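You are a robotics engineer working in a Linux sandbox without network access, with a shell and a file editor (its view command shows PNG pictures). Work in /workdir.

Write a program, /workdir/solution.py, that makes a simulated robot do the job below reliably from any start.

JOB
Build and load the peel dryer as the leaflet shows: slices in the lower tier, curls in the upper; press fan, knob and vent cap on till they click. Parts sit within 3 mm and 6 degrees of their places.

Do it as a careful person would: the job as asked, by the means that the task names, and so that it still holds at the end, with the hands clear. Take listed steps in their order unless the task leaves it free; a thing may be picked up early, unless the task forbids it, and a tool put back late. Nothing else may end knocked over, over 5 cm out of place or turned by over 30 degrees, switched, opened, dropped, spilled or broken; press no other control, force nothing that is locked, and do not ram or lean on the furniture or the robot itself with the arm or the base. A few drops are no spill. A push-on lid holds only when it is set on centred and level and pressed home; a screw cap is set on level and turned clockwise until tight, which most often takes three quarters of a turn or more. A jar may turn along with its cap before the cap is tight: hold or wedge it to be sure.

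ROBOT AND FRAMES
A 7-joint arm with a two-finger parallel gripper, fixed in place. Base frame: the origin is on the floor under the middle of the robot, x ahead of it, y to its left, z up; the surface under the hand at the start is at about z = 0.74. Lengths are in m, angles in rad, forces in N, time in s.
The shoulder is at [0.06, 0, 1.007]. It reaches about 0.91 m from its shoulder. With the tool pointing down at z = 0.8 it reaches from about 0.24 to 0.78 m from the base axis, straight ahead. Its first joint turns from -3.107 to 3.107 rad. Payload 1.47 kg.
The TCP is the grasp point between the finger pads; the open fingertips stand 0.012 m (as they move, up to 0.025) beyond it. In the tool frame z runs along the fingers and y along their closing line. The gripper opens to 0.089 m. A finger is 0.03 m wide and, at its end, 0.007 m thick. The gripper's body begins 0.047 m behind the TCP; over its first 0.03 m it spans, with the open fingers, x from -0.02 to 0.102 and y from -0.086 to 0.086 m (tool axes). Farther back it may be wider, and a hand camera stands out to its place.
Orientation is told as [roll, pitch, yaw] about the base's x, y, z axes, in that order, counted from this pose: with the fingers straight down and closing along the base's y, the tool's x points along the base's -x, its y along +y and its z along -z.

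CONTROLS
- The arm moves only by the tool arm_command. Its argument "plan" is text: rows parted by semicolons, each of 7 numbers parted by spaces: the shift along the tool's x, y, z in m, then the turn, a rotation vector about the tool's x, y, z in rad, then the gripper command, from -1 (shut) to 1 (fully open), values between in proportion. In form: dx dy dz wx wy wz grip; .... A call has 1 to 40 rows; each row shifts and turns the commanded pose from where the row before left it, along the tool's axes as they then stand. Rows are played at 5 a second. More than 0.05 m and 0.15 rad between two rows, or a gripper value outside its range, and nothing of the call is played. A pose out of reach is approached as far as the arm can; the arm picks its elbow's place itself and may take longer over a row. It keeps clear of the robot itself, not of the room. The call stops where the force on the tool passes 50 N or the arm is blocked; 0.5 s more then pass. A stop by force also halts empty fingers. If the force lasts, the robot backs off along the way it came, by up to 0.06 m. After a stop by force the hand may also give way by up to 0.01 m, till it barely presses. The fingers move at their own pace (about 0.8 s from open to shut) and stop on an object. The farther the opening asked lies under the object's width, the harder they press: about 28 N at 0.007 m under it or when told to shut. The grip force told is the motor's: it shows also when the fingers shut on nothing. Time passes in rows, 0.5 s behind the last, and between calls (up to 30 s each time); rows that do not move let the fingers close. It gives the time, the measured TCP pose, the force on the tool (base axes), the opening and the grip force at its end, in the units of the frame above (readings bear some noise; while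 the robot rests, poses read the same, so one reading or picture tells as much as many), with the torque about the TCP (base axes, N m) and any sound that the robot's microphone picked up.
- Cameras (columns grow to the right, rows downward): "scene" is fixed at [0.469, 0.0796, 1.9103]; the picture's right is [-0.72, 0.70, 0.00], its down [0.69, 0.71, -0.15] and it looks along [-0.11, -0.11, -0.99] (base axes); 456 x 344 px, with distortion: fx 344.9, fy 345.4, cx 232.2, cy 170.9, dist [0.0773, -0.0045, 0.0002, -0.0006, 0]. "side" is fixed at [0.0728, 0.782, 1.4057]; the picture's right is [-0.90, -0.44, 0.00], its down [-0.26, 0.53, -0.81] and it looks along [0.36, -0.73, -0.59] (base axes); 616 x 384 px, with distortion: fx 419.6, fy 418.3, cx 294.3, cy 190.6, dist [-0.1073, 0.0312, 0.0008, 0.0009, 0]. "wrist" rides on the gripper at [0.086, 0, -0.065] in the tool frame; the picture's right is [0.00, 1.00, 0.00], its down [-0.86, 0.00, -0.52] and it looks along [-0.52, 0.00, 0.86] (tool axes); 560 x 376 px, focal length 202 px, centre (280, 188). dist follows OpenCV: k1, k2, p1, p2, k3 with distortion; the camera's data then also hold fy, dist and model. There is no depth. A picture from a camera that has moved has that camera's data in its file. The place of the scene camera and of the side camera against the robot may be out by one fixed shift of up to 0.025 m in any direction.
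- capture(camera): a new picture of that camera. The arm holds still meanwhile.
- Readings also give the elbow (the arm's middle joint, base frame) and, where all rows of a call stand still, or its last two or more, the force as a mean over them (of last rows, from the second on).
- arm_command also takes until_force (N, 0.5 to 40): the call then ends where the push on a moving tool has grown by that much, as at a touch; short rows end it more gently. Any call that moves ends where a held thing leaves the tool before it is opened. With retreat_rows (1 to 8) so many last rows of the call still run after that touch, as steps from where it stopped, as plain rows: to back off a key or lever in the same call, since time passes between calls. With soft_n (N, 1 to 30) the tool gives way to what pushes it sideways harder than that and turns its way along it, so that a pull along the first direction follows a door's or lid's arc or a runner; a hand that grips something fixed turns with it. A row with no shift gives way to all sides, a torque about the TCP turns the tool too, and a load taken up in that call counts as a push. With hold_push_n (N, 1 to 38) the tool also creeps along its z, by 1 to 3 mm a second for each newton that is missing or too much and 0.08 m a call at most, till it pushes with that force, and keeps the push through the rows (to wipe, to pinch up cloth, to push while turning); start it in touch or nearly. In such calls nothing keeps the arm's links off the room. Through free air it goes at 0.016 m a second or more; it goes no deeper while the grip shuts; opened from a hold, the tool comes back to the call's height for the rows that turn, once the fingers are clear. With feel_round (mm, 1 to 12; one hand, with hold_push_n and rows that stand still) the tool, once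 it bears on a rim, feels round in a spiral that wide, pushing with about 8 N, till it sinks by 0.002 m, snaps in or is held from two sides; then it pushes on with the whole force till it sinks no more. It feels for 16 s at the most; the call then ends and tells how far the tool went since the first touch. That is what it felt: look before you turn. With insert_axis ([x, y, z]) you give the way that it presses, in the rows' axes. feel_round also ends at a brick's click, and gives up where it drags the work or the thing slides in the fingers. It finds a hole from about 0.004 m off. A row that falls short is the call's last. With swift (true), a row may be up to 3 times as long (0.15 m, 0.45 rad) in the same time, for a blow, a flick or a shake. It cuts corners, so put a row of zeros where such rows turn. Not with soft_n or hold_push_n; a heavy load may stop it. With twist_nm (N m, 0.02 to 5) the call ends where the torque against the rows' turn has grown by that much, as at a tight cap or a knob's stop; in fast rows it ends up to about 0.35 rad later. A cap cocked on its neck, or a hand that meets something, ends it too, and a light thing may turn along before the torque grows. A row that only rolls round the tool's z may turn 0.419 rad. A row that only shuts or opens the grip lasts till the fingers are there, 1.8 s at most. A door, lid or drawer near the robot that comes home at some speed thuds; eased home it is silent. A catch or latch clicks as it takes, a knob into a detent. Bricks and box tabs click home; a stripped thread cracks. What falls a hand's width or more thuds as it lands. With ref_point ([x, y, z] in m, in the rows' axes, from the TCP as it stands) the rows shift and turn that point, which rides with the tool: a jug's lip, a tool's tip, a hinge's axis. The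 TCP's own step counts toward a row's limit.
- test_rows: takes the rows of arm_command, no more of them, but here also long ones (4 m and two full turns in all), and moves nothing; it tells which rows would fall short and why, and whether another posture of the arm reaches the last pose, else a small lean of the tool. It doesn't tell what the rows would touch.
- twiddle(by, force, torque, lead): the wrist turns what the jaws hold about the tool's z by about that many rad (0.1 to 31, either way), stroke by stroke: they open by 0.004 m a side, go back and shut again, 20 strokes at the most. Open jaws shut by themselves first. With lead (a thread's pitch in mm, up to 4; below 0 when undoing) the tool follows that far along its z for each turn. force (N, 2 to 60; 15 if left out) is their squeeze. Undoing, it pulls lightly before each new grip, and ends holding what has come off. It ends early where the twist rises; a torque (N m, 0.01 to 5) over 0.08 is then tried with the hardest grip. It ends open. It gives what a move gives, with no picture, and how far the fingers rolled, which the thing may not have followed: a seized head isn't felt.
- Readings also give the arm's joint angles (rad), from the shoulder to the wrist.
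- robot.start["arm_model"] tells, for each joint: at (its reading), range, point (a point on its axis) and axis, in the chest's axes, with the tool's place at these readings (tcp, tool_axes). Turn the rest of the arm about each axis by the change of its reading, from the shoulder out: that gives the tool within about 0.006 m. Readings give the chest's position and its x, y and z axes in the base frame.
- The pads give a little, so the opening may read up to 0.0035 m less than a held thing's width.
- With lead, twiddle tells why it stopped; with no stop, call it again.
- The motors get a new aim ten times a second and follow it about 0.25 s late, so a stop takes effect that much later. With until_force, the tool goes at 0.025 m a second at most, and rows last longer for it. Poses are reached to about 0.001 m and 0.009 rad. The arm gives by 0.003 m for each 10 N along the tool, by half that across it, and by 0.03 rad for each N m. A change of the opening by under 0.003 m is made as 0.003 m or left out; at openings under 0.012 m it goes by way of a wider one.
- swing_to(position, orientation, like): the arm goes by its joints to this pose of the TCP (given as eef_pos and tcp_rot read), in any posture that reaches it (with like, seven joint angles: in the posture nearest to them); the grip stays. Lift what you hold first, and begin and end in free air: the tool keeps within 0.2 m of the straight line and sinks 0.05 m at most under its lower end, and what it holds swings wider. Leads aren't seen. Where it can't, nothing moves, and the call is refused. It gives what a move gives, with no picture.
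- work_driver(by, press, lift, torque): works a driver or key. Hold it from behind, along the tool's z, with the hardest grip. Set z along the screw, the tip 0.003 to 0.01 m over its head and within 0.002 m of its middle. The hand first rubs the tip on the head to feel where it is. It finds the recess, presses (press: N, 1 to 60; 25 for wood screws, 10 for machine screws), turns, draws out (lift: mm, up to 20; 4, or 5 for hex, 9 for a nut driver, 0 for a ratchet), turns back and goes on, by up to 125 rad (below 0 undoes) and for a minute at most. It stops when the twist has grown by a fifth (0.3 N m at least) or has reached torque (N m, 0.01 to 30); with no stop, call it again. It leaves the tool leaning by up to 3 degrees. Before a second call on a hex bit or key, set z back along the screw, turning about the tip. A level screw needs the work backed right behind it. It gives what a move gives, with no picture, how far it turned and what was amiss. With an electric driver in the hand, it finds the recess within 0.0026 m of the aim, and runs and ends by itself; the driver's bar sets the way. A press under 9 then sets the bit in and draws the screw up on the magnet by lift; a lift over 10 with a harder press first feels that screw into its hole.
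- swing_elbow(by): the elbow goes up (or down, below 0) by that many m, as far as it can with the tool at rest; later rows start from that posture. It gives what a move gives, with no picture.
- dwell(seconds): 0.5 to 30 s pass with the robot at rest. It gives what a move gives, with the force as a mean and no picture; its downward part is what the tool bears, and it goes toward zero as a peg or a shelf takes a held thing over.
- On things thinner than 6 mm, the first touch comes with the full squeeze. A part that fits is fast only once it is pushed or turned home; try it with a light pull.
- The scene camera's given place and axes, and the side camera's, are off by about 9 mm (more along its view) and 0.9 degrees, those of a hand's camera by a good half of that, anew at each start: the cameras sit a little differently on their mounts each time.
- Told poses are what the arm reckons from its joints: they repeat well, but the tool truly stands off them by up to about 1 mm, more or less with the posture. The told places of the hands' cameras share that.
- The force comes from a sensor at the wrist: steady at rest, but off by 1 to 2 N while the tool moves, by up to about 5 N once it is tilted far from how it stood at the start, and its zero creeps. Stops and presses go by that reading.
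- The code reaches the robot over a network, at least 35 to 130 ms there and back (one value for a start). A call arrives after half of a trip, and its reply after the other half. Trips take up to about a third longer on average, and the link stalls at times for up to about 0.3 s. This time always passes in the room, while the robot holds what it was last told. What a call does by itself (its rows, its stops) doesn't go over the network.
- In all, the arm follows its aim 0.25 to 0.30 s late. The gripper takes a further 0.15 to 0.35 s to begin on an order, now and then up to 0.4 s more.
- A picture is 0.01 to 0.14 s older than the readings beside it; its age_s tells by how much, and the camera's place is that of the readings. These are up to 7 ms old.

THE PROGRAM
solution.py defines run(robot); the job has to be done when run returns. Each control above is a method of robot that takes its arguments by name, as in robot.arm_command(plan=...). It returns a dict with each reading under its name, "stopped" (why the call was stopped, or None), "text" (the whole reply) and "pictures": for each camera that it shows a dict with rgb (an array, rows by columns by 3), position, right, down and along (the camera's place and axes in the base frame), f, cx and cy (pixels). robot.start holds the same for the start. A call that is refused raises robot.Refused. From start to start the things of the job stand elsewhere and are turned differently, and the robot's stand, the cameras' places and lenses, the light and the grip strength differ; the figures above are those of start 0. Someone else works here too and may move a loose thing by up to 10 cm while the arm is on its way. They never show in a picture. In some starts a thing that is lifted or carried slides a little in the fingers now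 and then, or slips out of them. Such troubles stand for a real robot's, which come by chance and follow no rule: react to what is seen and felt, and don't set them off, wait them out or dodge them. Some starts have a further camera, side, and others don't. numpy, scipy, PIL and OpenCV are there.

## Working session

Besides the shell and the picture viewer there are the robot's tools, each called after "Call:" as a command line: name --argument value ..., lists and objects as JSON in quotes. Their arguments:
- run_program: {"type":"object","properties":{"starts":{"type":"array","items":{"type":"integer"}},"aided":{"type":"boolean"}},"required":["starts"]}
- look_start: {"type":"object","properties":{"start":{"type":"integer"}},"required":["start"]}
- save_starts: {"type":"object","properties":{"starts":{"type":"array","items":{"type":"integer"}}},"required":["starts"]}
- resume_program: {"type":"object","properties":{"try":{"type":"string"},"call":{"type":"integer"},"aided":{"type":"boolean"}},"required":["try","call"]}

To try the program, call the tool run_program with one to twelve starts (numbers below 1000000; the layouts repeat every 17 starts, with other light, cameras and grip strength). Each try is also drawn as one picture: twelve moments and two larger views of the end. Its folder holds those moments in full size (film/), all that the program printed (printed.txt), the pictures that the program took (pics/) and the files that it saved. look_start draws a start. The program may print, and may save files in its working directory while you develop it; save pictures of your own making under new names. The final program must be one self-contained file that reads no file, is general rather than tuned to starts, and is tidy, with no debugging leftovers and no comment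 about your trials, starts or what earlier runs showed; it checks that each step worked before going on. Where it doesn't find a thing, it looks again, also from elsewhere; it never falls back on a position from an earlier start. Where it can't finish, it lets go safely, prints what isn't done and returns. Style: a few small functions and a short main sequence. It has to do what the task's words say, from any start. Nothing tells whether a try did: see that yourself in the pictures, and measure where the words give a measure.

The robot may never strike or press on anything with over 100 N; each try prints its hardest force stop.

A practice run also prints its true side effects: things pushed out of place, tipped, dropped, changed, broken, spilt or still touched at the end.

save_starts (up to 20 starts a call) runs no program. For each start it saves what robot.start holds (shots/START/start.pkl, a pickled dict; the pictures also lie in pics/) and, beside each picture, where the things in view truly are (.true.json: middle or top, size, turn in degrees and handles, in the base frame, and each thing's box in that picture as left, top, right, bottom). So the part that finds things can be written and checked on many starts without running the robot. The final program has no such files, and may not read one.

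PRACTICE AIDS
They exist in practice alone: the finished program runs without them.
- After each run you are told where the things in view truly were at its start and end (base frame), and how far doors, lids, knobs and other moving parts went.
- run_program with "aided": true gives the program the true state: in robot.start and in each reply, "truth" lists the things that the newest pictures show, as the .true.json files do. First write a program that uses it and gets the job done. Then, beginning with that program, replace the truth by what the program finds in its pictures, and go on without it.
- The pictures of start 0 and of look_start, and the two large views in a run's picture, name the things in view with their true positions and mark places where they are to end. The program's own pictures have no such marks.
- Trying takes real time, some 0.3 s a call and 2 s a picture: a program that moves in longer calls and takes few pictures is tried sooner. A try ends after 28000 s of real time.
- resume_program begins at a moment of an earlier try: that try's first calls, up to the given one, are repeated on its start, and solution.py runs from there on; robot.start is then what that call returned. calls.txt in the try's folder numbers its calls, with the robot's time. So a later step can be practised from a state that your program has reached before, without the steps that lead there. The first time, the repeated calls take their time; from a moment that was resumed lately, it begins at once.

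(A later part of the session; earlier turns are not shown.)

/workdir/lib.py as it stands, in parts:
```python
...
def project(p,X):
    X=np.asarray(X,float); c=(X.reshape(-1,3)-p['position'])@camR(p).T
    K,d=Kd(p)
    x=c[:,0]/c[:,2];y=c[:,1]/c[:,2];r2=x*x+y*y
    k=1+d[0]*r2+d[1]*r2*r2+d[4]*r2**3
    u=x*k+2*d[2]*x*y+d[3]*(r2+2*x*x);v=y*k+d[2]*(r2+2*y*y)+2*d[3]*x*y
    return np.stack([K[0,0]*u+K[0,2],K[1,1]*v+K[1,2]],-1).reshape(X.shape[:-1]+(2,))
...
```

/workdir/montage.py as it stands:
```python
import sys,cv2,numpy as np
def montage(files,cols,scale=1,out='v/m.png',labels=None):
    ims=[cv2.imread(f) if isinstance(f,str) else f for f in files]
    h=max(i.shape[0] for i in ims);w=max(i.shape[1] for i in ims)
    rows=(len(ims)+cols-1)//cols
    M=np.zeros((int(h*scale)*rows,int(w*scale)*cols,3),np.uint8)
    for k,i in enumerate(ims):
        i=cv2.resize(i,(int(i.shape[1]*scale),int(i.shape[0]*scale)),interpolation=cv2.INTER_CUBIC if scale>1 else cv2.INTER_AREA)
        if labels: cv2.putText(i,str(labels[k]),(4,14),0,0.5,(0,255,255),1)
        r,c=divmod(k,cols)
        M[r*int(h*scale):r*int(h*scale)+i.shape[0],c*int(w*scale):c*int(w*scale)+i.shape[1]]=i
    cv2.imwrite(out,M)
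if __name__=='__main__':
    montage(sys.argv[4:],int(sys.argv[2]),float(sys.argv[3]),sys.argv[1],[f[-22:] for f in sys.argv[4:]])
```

Call:
run_program --starts '[0]' --aided true

```text
start 0: the program ran to its end; ended at 173 s after 116 calls; force stops 0; side effects: none; picture: runs/003_start0/film.png
truly, at the start (base frame, m): peel dryer base middle [0.44, -0.029, 0.776], turned -88.0 degrees; air filter middle [0.568, -0.431, 0.775], turned -90.0 degrees; fan guard middle [0.351, 0.175, 0.756], turned -94.0 degrees; drying tier middle [0.362, 0.344, 0.768], turned -94.0 degrees; mandarin slice middle [0.363, -0.186, 0.759], turned -90.0 degrees; mandarin slice middle [0.363, -0.266, 0.759], turned -90.0 degrees; mandarin slice middle [0.363, -0.346, 0.759], turned -90.0 degrees; mandarin slice middle [0.363, -0.426, 0.759], turned -90.0 degrees; drying tier middle [0.521, 0.164, 0.768], turned -94.0 degrees; peel curl middle [0.425, -0.196, 0.759], turned -1.0 degrees; peel curl middle [0.296, -0.288, 0.759], turned 116.0 degrees; peel curl middle [0.497, -0.335, 0.759], turned -44.0 degrees; peel curl middle [0.432, -0.415, 0.759], turned -52.0 degrees; dryer lid middle [0.53, 0.376, 0.759], turned 8.0 degrees; fan middle [0.676, -0.332, 0.75], turned 19.0 degrees; vent cap middle [0.736, -0.41, 0.75], turned 69.0 degrees
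truly, at the end (base frame, m): peel dryer base middle [0.44, -0.029, 0.776], turned -88.0 degrees; air filter middle [0.568, -0.431, 0.775], turned -90.0 degrees; fan guard middle [0.351, 0.175, 0.756], turned -94.0 degrees; drying tier middle [0.362, 0.344, 0.768], turned -94.0 degrees; mandarin slice middle [0.363, -0.186, 0.759], turned -90.0 degrees; mandarin slice middle [0.363, -0.266, 0.759], turned -90.0 degrees; mandarin slice middle [0.363, -0.346, 0.759], turned -90.0 degrees; mandarin slice middle [0.363, -0.426, 0.759], turned -90.0 degrees; drying tier middle [0.521, 0.164, 0.768], turned -94.0 degrees; peel curl middle [0.425, -0.196, 0.759], turned -1.0 degrees; peel curl middle [0.296, -0.288, 0.759], turned 116.0 degrees; peel curl middle [0.497, -0.335, 0.759], turned -44.0 degrees; peel curl middle [0.432, -0.415, 0.759], turned -52.0 degrees; dryer lid middle [0.53, 0.376, 0.759], turned 8.0 degrees; fan middle [0.676, -0.332, 0.75], turned 19.0 degrees; vent cap middle [0.736, -0.41, 0.75], turned 69.0 degrees
8, 2.025, 1.948, 0.927, 0.99, -3.068]
go [ 0.393 -0.346  0.79 ] 3.14 err [24.  20.6 -0.2] rot [-0.007 -0.002  0.002] None [-0.4, 0.1, -0.2] [-2.688, -0.972, 1.81, 2.103, 1.117, 1.091, -1.461]
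go [ 0.363 -0.376  0.79 ] 1.57 err [24.4 21.3  0.2] rot [-0.005  0.004  0.005] None [-0.3, 0.1, -0.1] [-2.742, -1.143, 1.712, 2.086, 1.246, 1.246, -0.026]
go [ 0.333 -0.346  0.79 ] 0.0 err [24.5 21.5  0.4] rot [0.004 0.005 0.003] None [-0.3, 0.0, -0.4] [-2.613, -1.255, 1.611, 2.239, 1.337, 1.342, 1.47]
go [ 0.5  -0.4   0.84] 0.0 err [24.4 21.2 -0.4] rot [0.003 0.007 0.004] None [-0.3, -0.1, -0.2] [-2.93, -1.269, 1.66, 1.545, 1.26, 1.492, 1.836]
go [ 0.654 -0.431  0.83 ] 0.0 err [-77.   41.2   5.7] rot [0.003 0.007 0.004] None [-0.6, 0.1, -0.2] [-3.063, -1.403, 1.58, 1.265, 1.401, 1.613, 1.955]
go [ 0.548 -0.431  0.83 ] 0.0 err [-76.9  41.4   6.7] rot [0.004 0.005 0.002] None [-0.3, 0.2, -0.4] [-2.897, -1.388, 1.527, 1.703, 1.379, 1.585, 1.681]
go [ 0.568 -0.451  0.83 ] 1.57 err [-77.2  41.2   6.4] rot [ 0.     0.003 -0.   ] None [-0.4, 0.2, 0.0] [-2.986, -1.309, 1.621, 1.574, 1.307, 1.517, 0.166]
go [ 0.568 -0.431  0.83 ] 3.14 err [-77.1  41.1   5.9] rot [-0.002 -0.     0.004] None [-0.4, -0.2, 0.0] [-2.925, -1.208, 1.696, 1.646, 1.215, 1.426, -1.379]
go [ 0.568 -0.411  0.83 ] 4.71 err [-76.8  41.3   6.5] rot [-0.002 -0.003  0.003] None [-0.4, 0.1, -0.2] [-2.878, -1.061, 1.798, 1.723, 1.082, 1.295, -2.899]
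go [ 0.6  -0.38  0.84] 2.79 err [-76.7  41.6   6.1] rot [-0.009 -0.003  0.004] None [-0.3, 0.1, -0.2] [-2.791, -1.225, 1.646, 1.67, 1.225, 1.461, -0.937]
go [ 0.5952 -0.3156  0.79  ] 2.79 err [-77.4  41.4   6. ] rot [-0.009 -0.002  0.002] None [-0.5, 0.0, -0.4] [-2.587, -1.276, 1.679, 1.873, 1.309, 1.377, -0.927]
go [ 0.676 -0.345  0.79 ] 1.57 err [-77.1  40.9   5.8] rot [-0.007  0.004  0.004] None [-0.5, 0.2, -0.1] [-2.824, -1.375, 1.688, 1.461, 1.354, 1.478, 0.454]
go [ 0.656 -0.345  0.79 ] 0.0 err [-76.7  41.    6.4] rot [0.004 0.005 0.002] None [-0.4, 0.1, 0.0] [-2.777, -1.412, 1.632, 1.55, 1.405, 1.513, 1.967]
go [ 0.66 -0.38  0.79] 0.0 err [-77.5  41.2   6.8] rot [0.004 0.005 0.002] None [-0.2, 0.1, -0.1] [-2.894, -1.414, 1.646, 1.438, 1.398, 1.517, 1.962]
go [ 0.65 -0.39  0.79] 2.62 err [-77.6  40.5   6.5] rot [-0.003  0.003  0.004] None [-0.5, 0.0, -0.2] [-2.916, -1.326, 1.738, 1.464, 1.307, 1.431, -0.672]
go [ 0.5  -0.3   0.95] 2.62 err [-76.1  41.6   6.6] rot [-0.004  0.004  0.005] None [-0.3, 0.0, -0.3] [-2.389, -1.133, 1.253, 2.056, 1.04, 1.618, -0.862]
```

```bash
cd /workdir; cut -c1-200 runs/003_start0/printed.txt | head -42; head -5 runs/003_start0/calls.txt | cut -c1-300
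```

```text
go [ 0.46 -0.03  0.98] 0.79 err [0.  0.4 0. ] rot [0.002 0.002 0.005] None [-0.1, 0.0, 0.1] [-0.414, -0.25, 0.314, 2.25, 0.082, 1.129, 2.218]
go [ 0.46 -0.03  0.98] 2.36 err [0.1 0.  0. ] rot [-0.     0.002  0.002] None [0.1, 0.3, 0.0] [-0.232, -0.241, 0.147, 2.253, 0.037, 1.124, 0.681]
go [ 0.46 -0.03  0.98] 3.93 err [ 0.1  0.  -0.2] rot [-0.002  0.002  0.002] None [0.2, 0.1, -0.1] [-0.058, -0.237, -0.016, 2.253, -0.003, 1.122, -0.857]
go [ 0.46 -0.03  0.98] 5.5 err [ 0.1  0.1 -0.5] rot [-0.002  0.002  0.002] None [0.2, 0.2, 0.1] [0.113, -0.239, -0.176, 2.251, -0.044, 1.126, -2.393]
go [ 0.464 -0.036  0.85 ] 5.5 err [-0.2 -0.5  0.1] rot [-0.     0.003  0.004] None [0.0, 0.4, 0.1] [0.11, -0.028, -0.202, 2.442, -0.005, 0.73, -2.44]
go [ 0.464 -0.036  0.85 ] 4.71 err [-0.2 -0.2  0.2] rot [-0.     0.002  0.003] None [0.1, 0.1, -0.2] [0.094, -0.03, -0.183, 2.443, -0.005, 0.726, -1.655]
go [ 0.464 -0.036  0.85 ] 3.93 err [-0.2 -0.2  0.2] rot [-0.     0.002  0.002] None [0.0, 0.3, -0.1] [0.077, -0.03, -0.166, 2.445, -0.007, 0.726, -0.869]
go [ 0.464 -0.036  0.85 ] 3.14 err [-0.2 -0.3  0.1] rot [-0.     0.002  0.001] None [0.1, 0.1, 0.0] [0.059, -0.03, -0.148, 2.445, -0.007, 0.726, -0.084]
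go [ 0.464 -0.036  0.85 ] 2.36 err [-0.2 -0.2  0.1] rot [-0.     0.002  0.   ] None [0.0, 0.3, 0.0] [0.042, -0.03, -0.131, 2.445, -0.007, 0.726, 0.702]
go [ 0.464 -0.036  0.85 ] 1.57 err [-0.3 -0.6  0. ] rot [-0.     0.002  0.007] None [-0.3, 0.2, 0.0] [0.024, -0.03, -0.115, 2.445, -0.007, 0.726, 1.492]
go [ 0.464 -0.036  0.85 ] 0.79 err [-0.1 -0.4  0. ] rot [0.001 0.002 0.003] None [-0.1, 0.2, -0.4] [0.009, -0.028, -0.099, 2.443, -0.007, 0.726, 2.276]
go [ 0.464 -0.036  0.85 ] 0.44 err [-0.1 -0.4 -0.1] rot [0.002 0.002 0.003] None [0.0, 0.2, -0.3] [0.002, -0.028, -0.093, 2.443, -0.005, 0.726, 2.625]
go [0.5064 0.0064 0.84  ] 0.79 err [0.2 0.1 0.5] rot [-0.     0.002  0.005] None [-0.2, 0.1, -0.4] [0.051, 0.115, -0.035, 2.3, 0.003, 0.728, 2.372]
go [0.4216 0.0064 0.84  ] 2.36 err [ 0.4 -0.   0. ] rot [0.004 0.002 0.003] None [-0.1, 0.3, -0.4] [0.056, -0.145, -0.04, 2.608, -0.007, 0.675, 0.81]
go [ 0.4216 -0.0784  0.84  ] 3.93 err [ 0.5 -0.3  0. ] rot [ 0.003 -0.    -0.003] None [0.0, 0.2, -0.2] [0.072, -0.119, -0.29, 2.573, -0.049, 0.684, -0.965]
go [ 0.5064 -0.0784  0.84  ] 5.5 err [ 0.5 -0.6 -0.2] rot [ 0.004  0.004 -0.001] None [0.0, -0.1, 0.0] [0.07, 0.141, -0.246, 2.272, 0.049, 0.737, -2.567]
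go [ 0.466 -0.201  0.835] 4.71 err [-0.2  0.1  0.6] rot [ 0.    -0.002  0.003] None [-0.2, 0.2, -0.3] [-0.054, 0.154, -0.408, 2.283, 0.091, 0.719, -2.094]
go [ 0.38  -0.115  0.835] 3.14 err [0.  0.3 0.2] rot [-0.004  0.    -0.002] None [-0.1, 0.0, -0.2] [-0.042, -0.213, -0.312, 2.683, -0.112, 0.665, -0.262]
go [ 0.466 -0.029  0.835] 1.57 err [0.8 0.4 0.8] rot [-0.003  0.002  0.004] None [-0.2, -0.2, -0.2] [-0.007, 0.012, -0.063, 2.445, -0.002, 0.688, 1.506]
go [ 0.466 -0.115  0.835] 1.57 err [0.4 0.3 0.5] rot [-0.003 -0.     0.004] None [0.0, 0.3, -0.1] [-0.113, 0.056, -0.162, 2.393, 0.012, 0.696, 1.29]
go [ 0.4334 -0.0404  0.835 ] 0.44 err [0.8 0.6 0.1] rot [0.003 0.001 0.001] None [-0.1, 0.0, 0.0] [-0.042, -0.084, -0.063, 2.56, -0.014, 0.665, 2.613]
go [0.37  0.    0.835] 1.57 err [0.1 0.7 0.2] rot [ 0.004  0.003 -0.001] None [0.2, 0.2, -0.2] [0.14, -0.316, -0.147, 2.782, -0.079, 0.67, 1.63]
go [ 0.3   -0.07   0.835] 3.14 err [0.2 0.4 0. ] rot [ 0.002 -0.001 -0.002] None [-0.1, 0.3, -0.2] [0.185, -0.642, -0.559, 2.951, -0.454, 0.81, 0.044]
go [0.5422 0.1852 0.835 ] 0.79 err [-0.   0.7  0.2] rot [0.    0.    0.005] None [-0.2, 0.1, 0.1] [0.48, 0.326, -0.119, 2.026, 0.054, 0.791, 2.691]
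go [0.4998 0.1852 0.835 ] 2.36 err [0.3 0.2 0.1] rot [0.003 0.002 0.003] None [-0.1, 0.2, 0.1] [0.314, 0.211, 0.087, 2.192, -0.028, 0.735, 1.208]
go [0.4998 0.1428 0.835 ] 3.93 err [-0.2  0.1  0.3] rot [ 0.     0.002 -0.003] None [-0.1, 0.2, -0.1] [0.101, 0.173, 0.216, 2.248, -0.056, 0.724, -0.433]
go [0.5422 0.1428 0.835 ] 5.5 err [1.5 0.4 0.8] rot [ 0.    -0.002  0.001] None [-0.4, 0.2, -0.2] [-0.079, 0.309, 0.382, 2.079, -0.162, 0.782, -1.953]
go [0.3683 0.165  0.82  ] 5.76 err [-0.1  0.2 -0.4] rot [0.002 0.002 0.003] None [0.1, 0.1, -0.1] [-0.01, -0.141, 0.517, 2.66, 0.12, 0.611, -2.213]
go [0.3369 0.1609 0.82  ] 3.93 err [ 0.   0.5 -0.3] rot [ 0.     0.002 -0.   ] None [-0.1, 0.1, -0.1] [-0.138, -0.286, 0.712, 2.754, 0.321, 0.63, -0.492]
go [0.3369 0.1891 0.82  ] 2.36 err [0.3 0.4 0. ] rot [0.002 0.    0.   ] None [-0.2, 0.1, -0.2] [-0.417, -0.333, 1.073, 2.691, 0.48, 0.67, 1.031]
go [0.3625 0.1914 0.82  ] 0.96 err [ 0.6  0.6 -0.5] rot [-0.002  0.002  0.002] None [0.0, 0.0, 0.1] [-0.796, -0.457, 1.405, 2.588, 0.686, 0.761, 2.239]
go [0.5385 0.3941 0.82  ] 1.13 err [ 0.5  0.6 -0.6] rot [0.004 0.002 0.001] None [-0.2, 0.4, -0.4] [-1.806, -0.904, 2.231, 1.492, 0.756, 1.124, 2.283]
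go [0.5159 0.3901 0.82  ] 2.36 err [ 0.5  0.9 -0.2] rot [ 0.002 -0.    -0.002] None [0.1, 0.2, -0.2] [-1.857, -0.745, 2.407, 1.62, 0.571, 1.002, 1.15]
go [0.5159 0.3619 0.82  ] 3.93 err [0.5 0.4 0.1] rot [-0.     0.002  0.002] None [-0.2, 0.0, -0.4] [-2.054, -0.6, 2.649, 1.728, 0.347, 0.899, -0.333]
go [0.5441 0.3619 0.82  ] 5.5 err [ 0.5  0.5 -0.2] rot [0.    0.    0.002] None [-0.1, -0.1, -0.2] [-2.093, -0.681, 2.632, 1.607, 0.386, 0.956, -1.944]
go [0.5 0.1 0.9] 3.14 err [ 1.   0.4 -1.1] rot [0.002 0.002 0.002] None [-0.2, 0.3, -0.2] [-1.484, -0.216, 1.665, 2.213, 0.272, 0.923, 0.019]
go [ 0.454 -0.224  0.8  ] 3.14 err [ 0.5  0.5 -0.8] rot [0.002 0.002 0.001] None [-0.3, 0.1, -0.3] [-2.646, -0.429, 2.128, 2.274, 0.572, 0.714, -0.929]
go [ 0.54  -0.224  0.8  ] 1.57 err [ 0.9  0.6 -0.3] rot [-0.002  0.    -0.003] None [-0.1, -0.1, -0.3] [-2.606, -0.831, 2.016, 1.923, 0.902, 1.012, 0.553]
go [ 0.5212 -0.2308  0.8   ] 0.35 err [ 1.2  0.4 -0.3] rot [ 0.002 -0.002 -0.002] None [-0.4, -0.1, -0.2] [-2.517, -0.963, 1.859, 1.97, 1.066, 1.117, 1.655]
go [ 0.5778 -0.3056  0.79  ] 0.35 err [ 0.7  0.9 -0.4] rot [-0.    -0.002 -0.003] None [-0.2, -0.2, -0.1] [-2.854, -1.1, 1.97, 1.583, 1.072, 1.211, 1.684]
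go [ 0.497 -0.335  0.79 ] 1.57 err [ 1.1  0.5 -1. ] rot [ 0.002 -0.    -0.001] None [-0.3, 0.1, -0.3] [-2.896, -0.883, 2.065, 1.838, 0.925, 1.023, 0.342]
go [ 0.477 -0.335  0.79 ] 3.14 err [ 1.8  1.1 -0.5] rot [ 0.003 -0.    -0.001] None [-0.4, -0.2, -0.2] [-2.922, -0.787, 2.117, 1.913, 0.843, 0.949, -1.218]
1 2.6 s arm_command
2 2.7 s capture
3 6.0 s arm_command
4 6.2 s capture
5 9.4 s arm_command
```

```bash
cd /workdir; cat > show.py <<'E'
from lib import *
from montage import montage
def load(run): return pickle.load(open(f'runs/{run}/shots.pkl','rb'))
def bgr(p,gain=1.5): return np.clip(p['rgb'][...,::-1]*float(gain),0,255).astype(np.uint8)
def crop(p,X,half,out=400,gain=1.5):
    u,v=project(p,X); d=(np.array(X)-p['position'])@p['along']; h=half*p['f']/d; s=out/(2*h)
    M=np.array([[s,0,out/2-s*u],[0,s,out/2-s*v]])
    return cv2.warpAffine(bgr(p,gain),M,(out,out),flags=cv2.INTER_CUBIC)
E
python3 - <<'E'
from show import *
L=load('003_start0')
print([(i,p['name']) for i,p in enumerate(L)])
montage([bgr(L[i]) for i in (4,6,9,13,17,21)],2,1.6,'v/a.png',[4,6,9,13,17,21])
E
```

```text
[(0, 'calib'), (1, 'calib'), (2, 'calib'), (3, 'calib'), (4, 'base'), (5, 'base'), (6, 'base'), (7, 'base'), (8, 'base'), (9, 'base'), (10, 'base'), (11, 'base'), (12, 'basetop'), (13, 'basetop'), (14, 'basetop'), (15, 'basetop'), (16, 'pocket'), (17, 'pocket'), (18, 'pocket'), (19, 'pocket'), (20, 'shaft'), (21, 'shaft'), (22, 'shaft'), (23, 'tier'), (24, 'tier'), (25, 'tier'), (26, 'tier'), (27, 'guard'), (28, 'guard'), (29, 'guard'), (30, 'guard'), (31, 'lid'), (32, 'lid'), (33, 'lid'), (34, 'lid'), (35, 'knob'), (36, 'knob'), (37, 'knob'), (38, 'curl'), (39, 'curl'), (40, 'curl'), (41, 'curl'), (42, 'slice'), (43, 'slice'), (44, 'slice'), (45, 'slice'), (46, 'filter'), (47, 'filter'),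 (48, 'filter'), (49, 'filter'), (50, 'filter'), (51, 'fan'), (52, 'fan'), (53, 'fan'), (54, 'cap'), (55, 'cap')]
```

View /workdir/v/a.png

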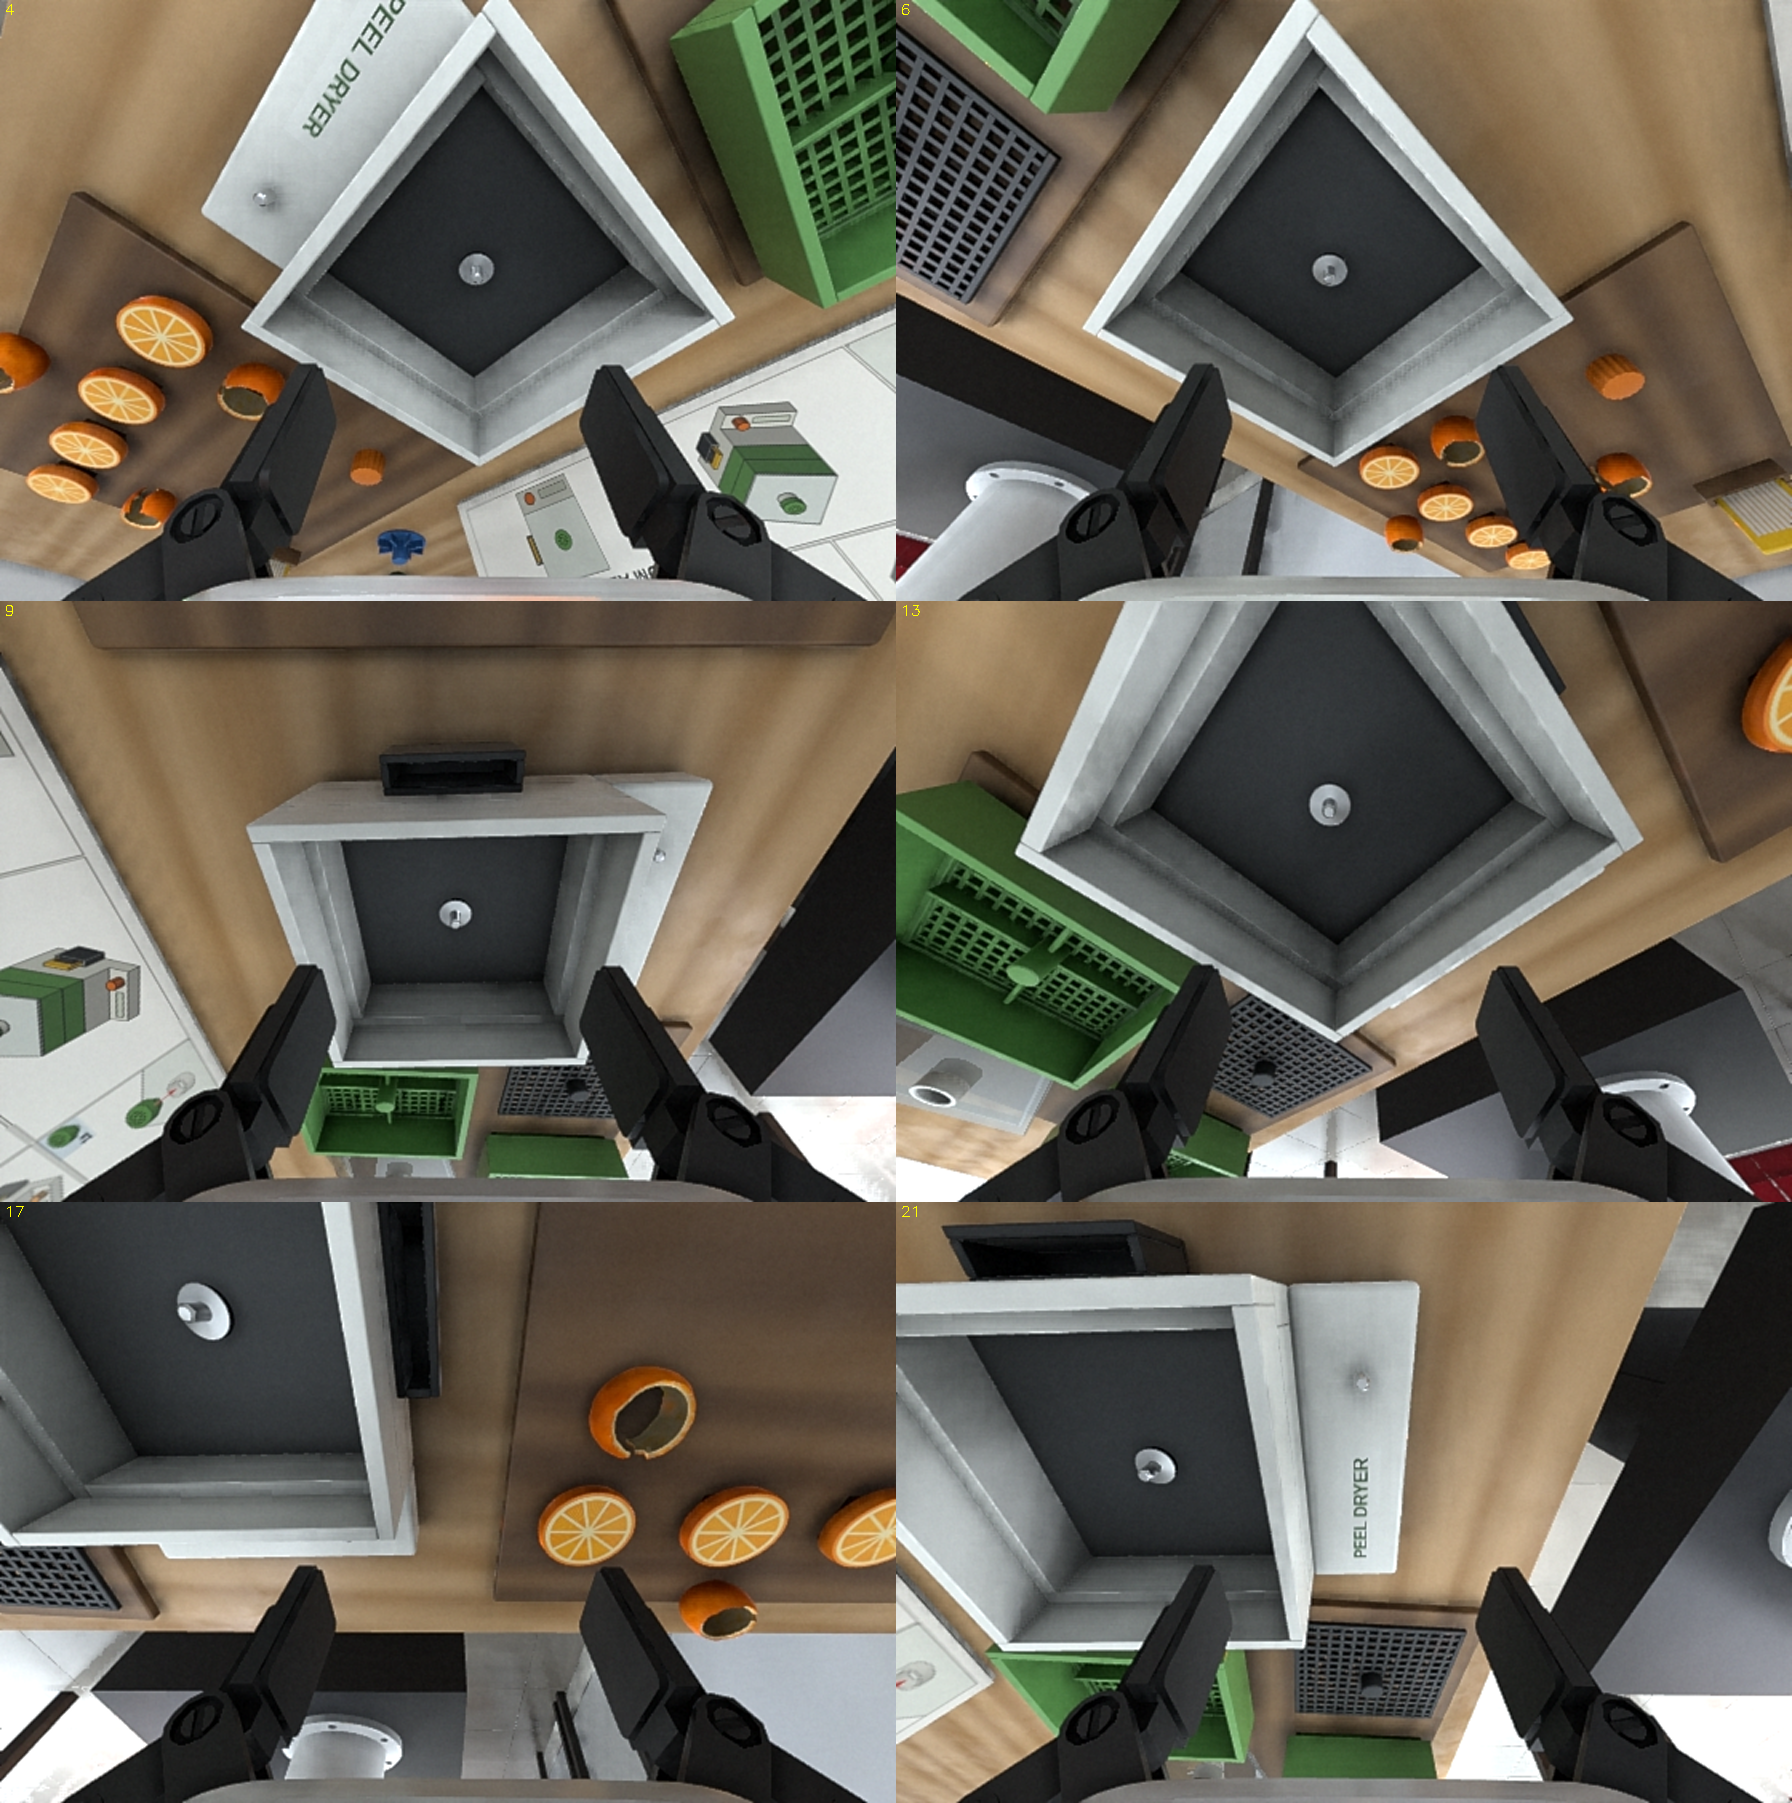

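```bash
cd /workdir; python3 - <<'E'
from show import *
L=load('003_start0')
montage([bgr(L[i]) for i in (23,25,27,29,31,33)],2,1.6,'v/a.png',[23,25,27,29,31,33])
ims=[crop(L[i],[0.54,-0.224,0.757],0.035) for i in (35,36,37)]+[crop(L[i],[0.497,-0.335,0.757],0.035) for i in (38,39,40)]+[crop(L[i],[0.363,-0.346,0.757],0.04) for i in (43,44,45)]+[crop(L[i],[0.568,-0.431,0.775],0.05) for i in (46,48,50)]+[crop(L[i],[0.676,-0.332,0.75],0.04) for i in (52,53)]+[crop(L[i],[0.736,-0.41,0.75],0.035) for i in (54,55)]
montage(ims,4,1,'v/b.png')
E
```

```text
(no output)
```

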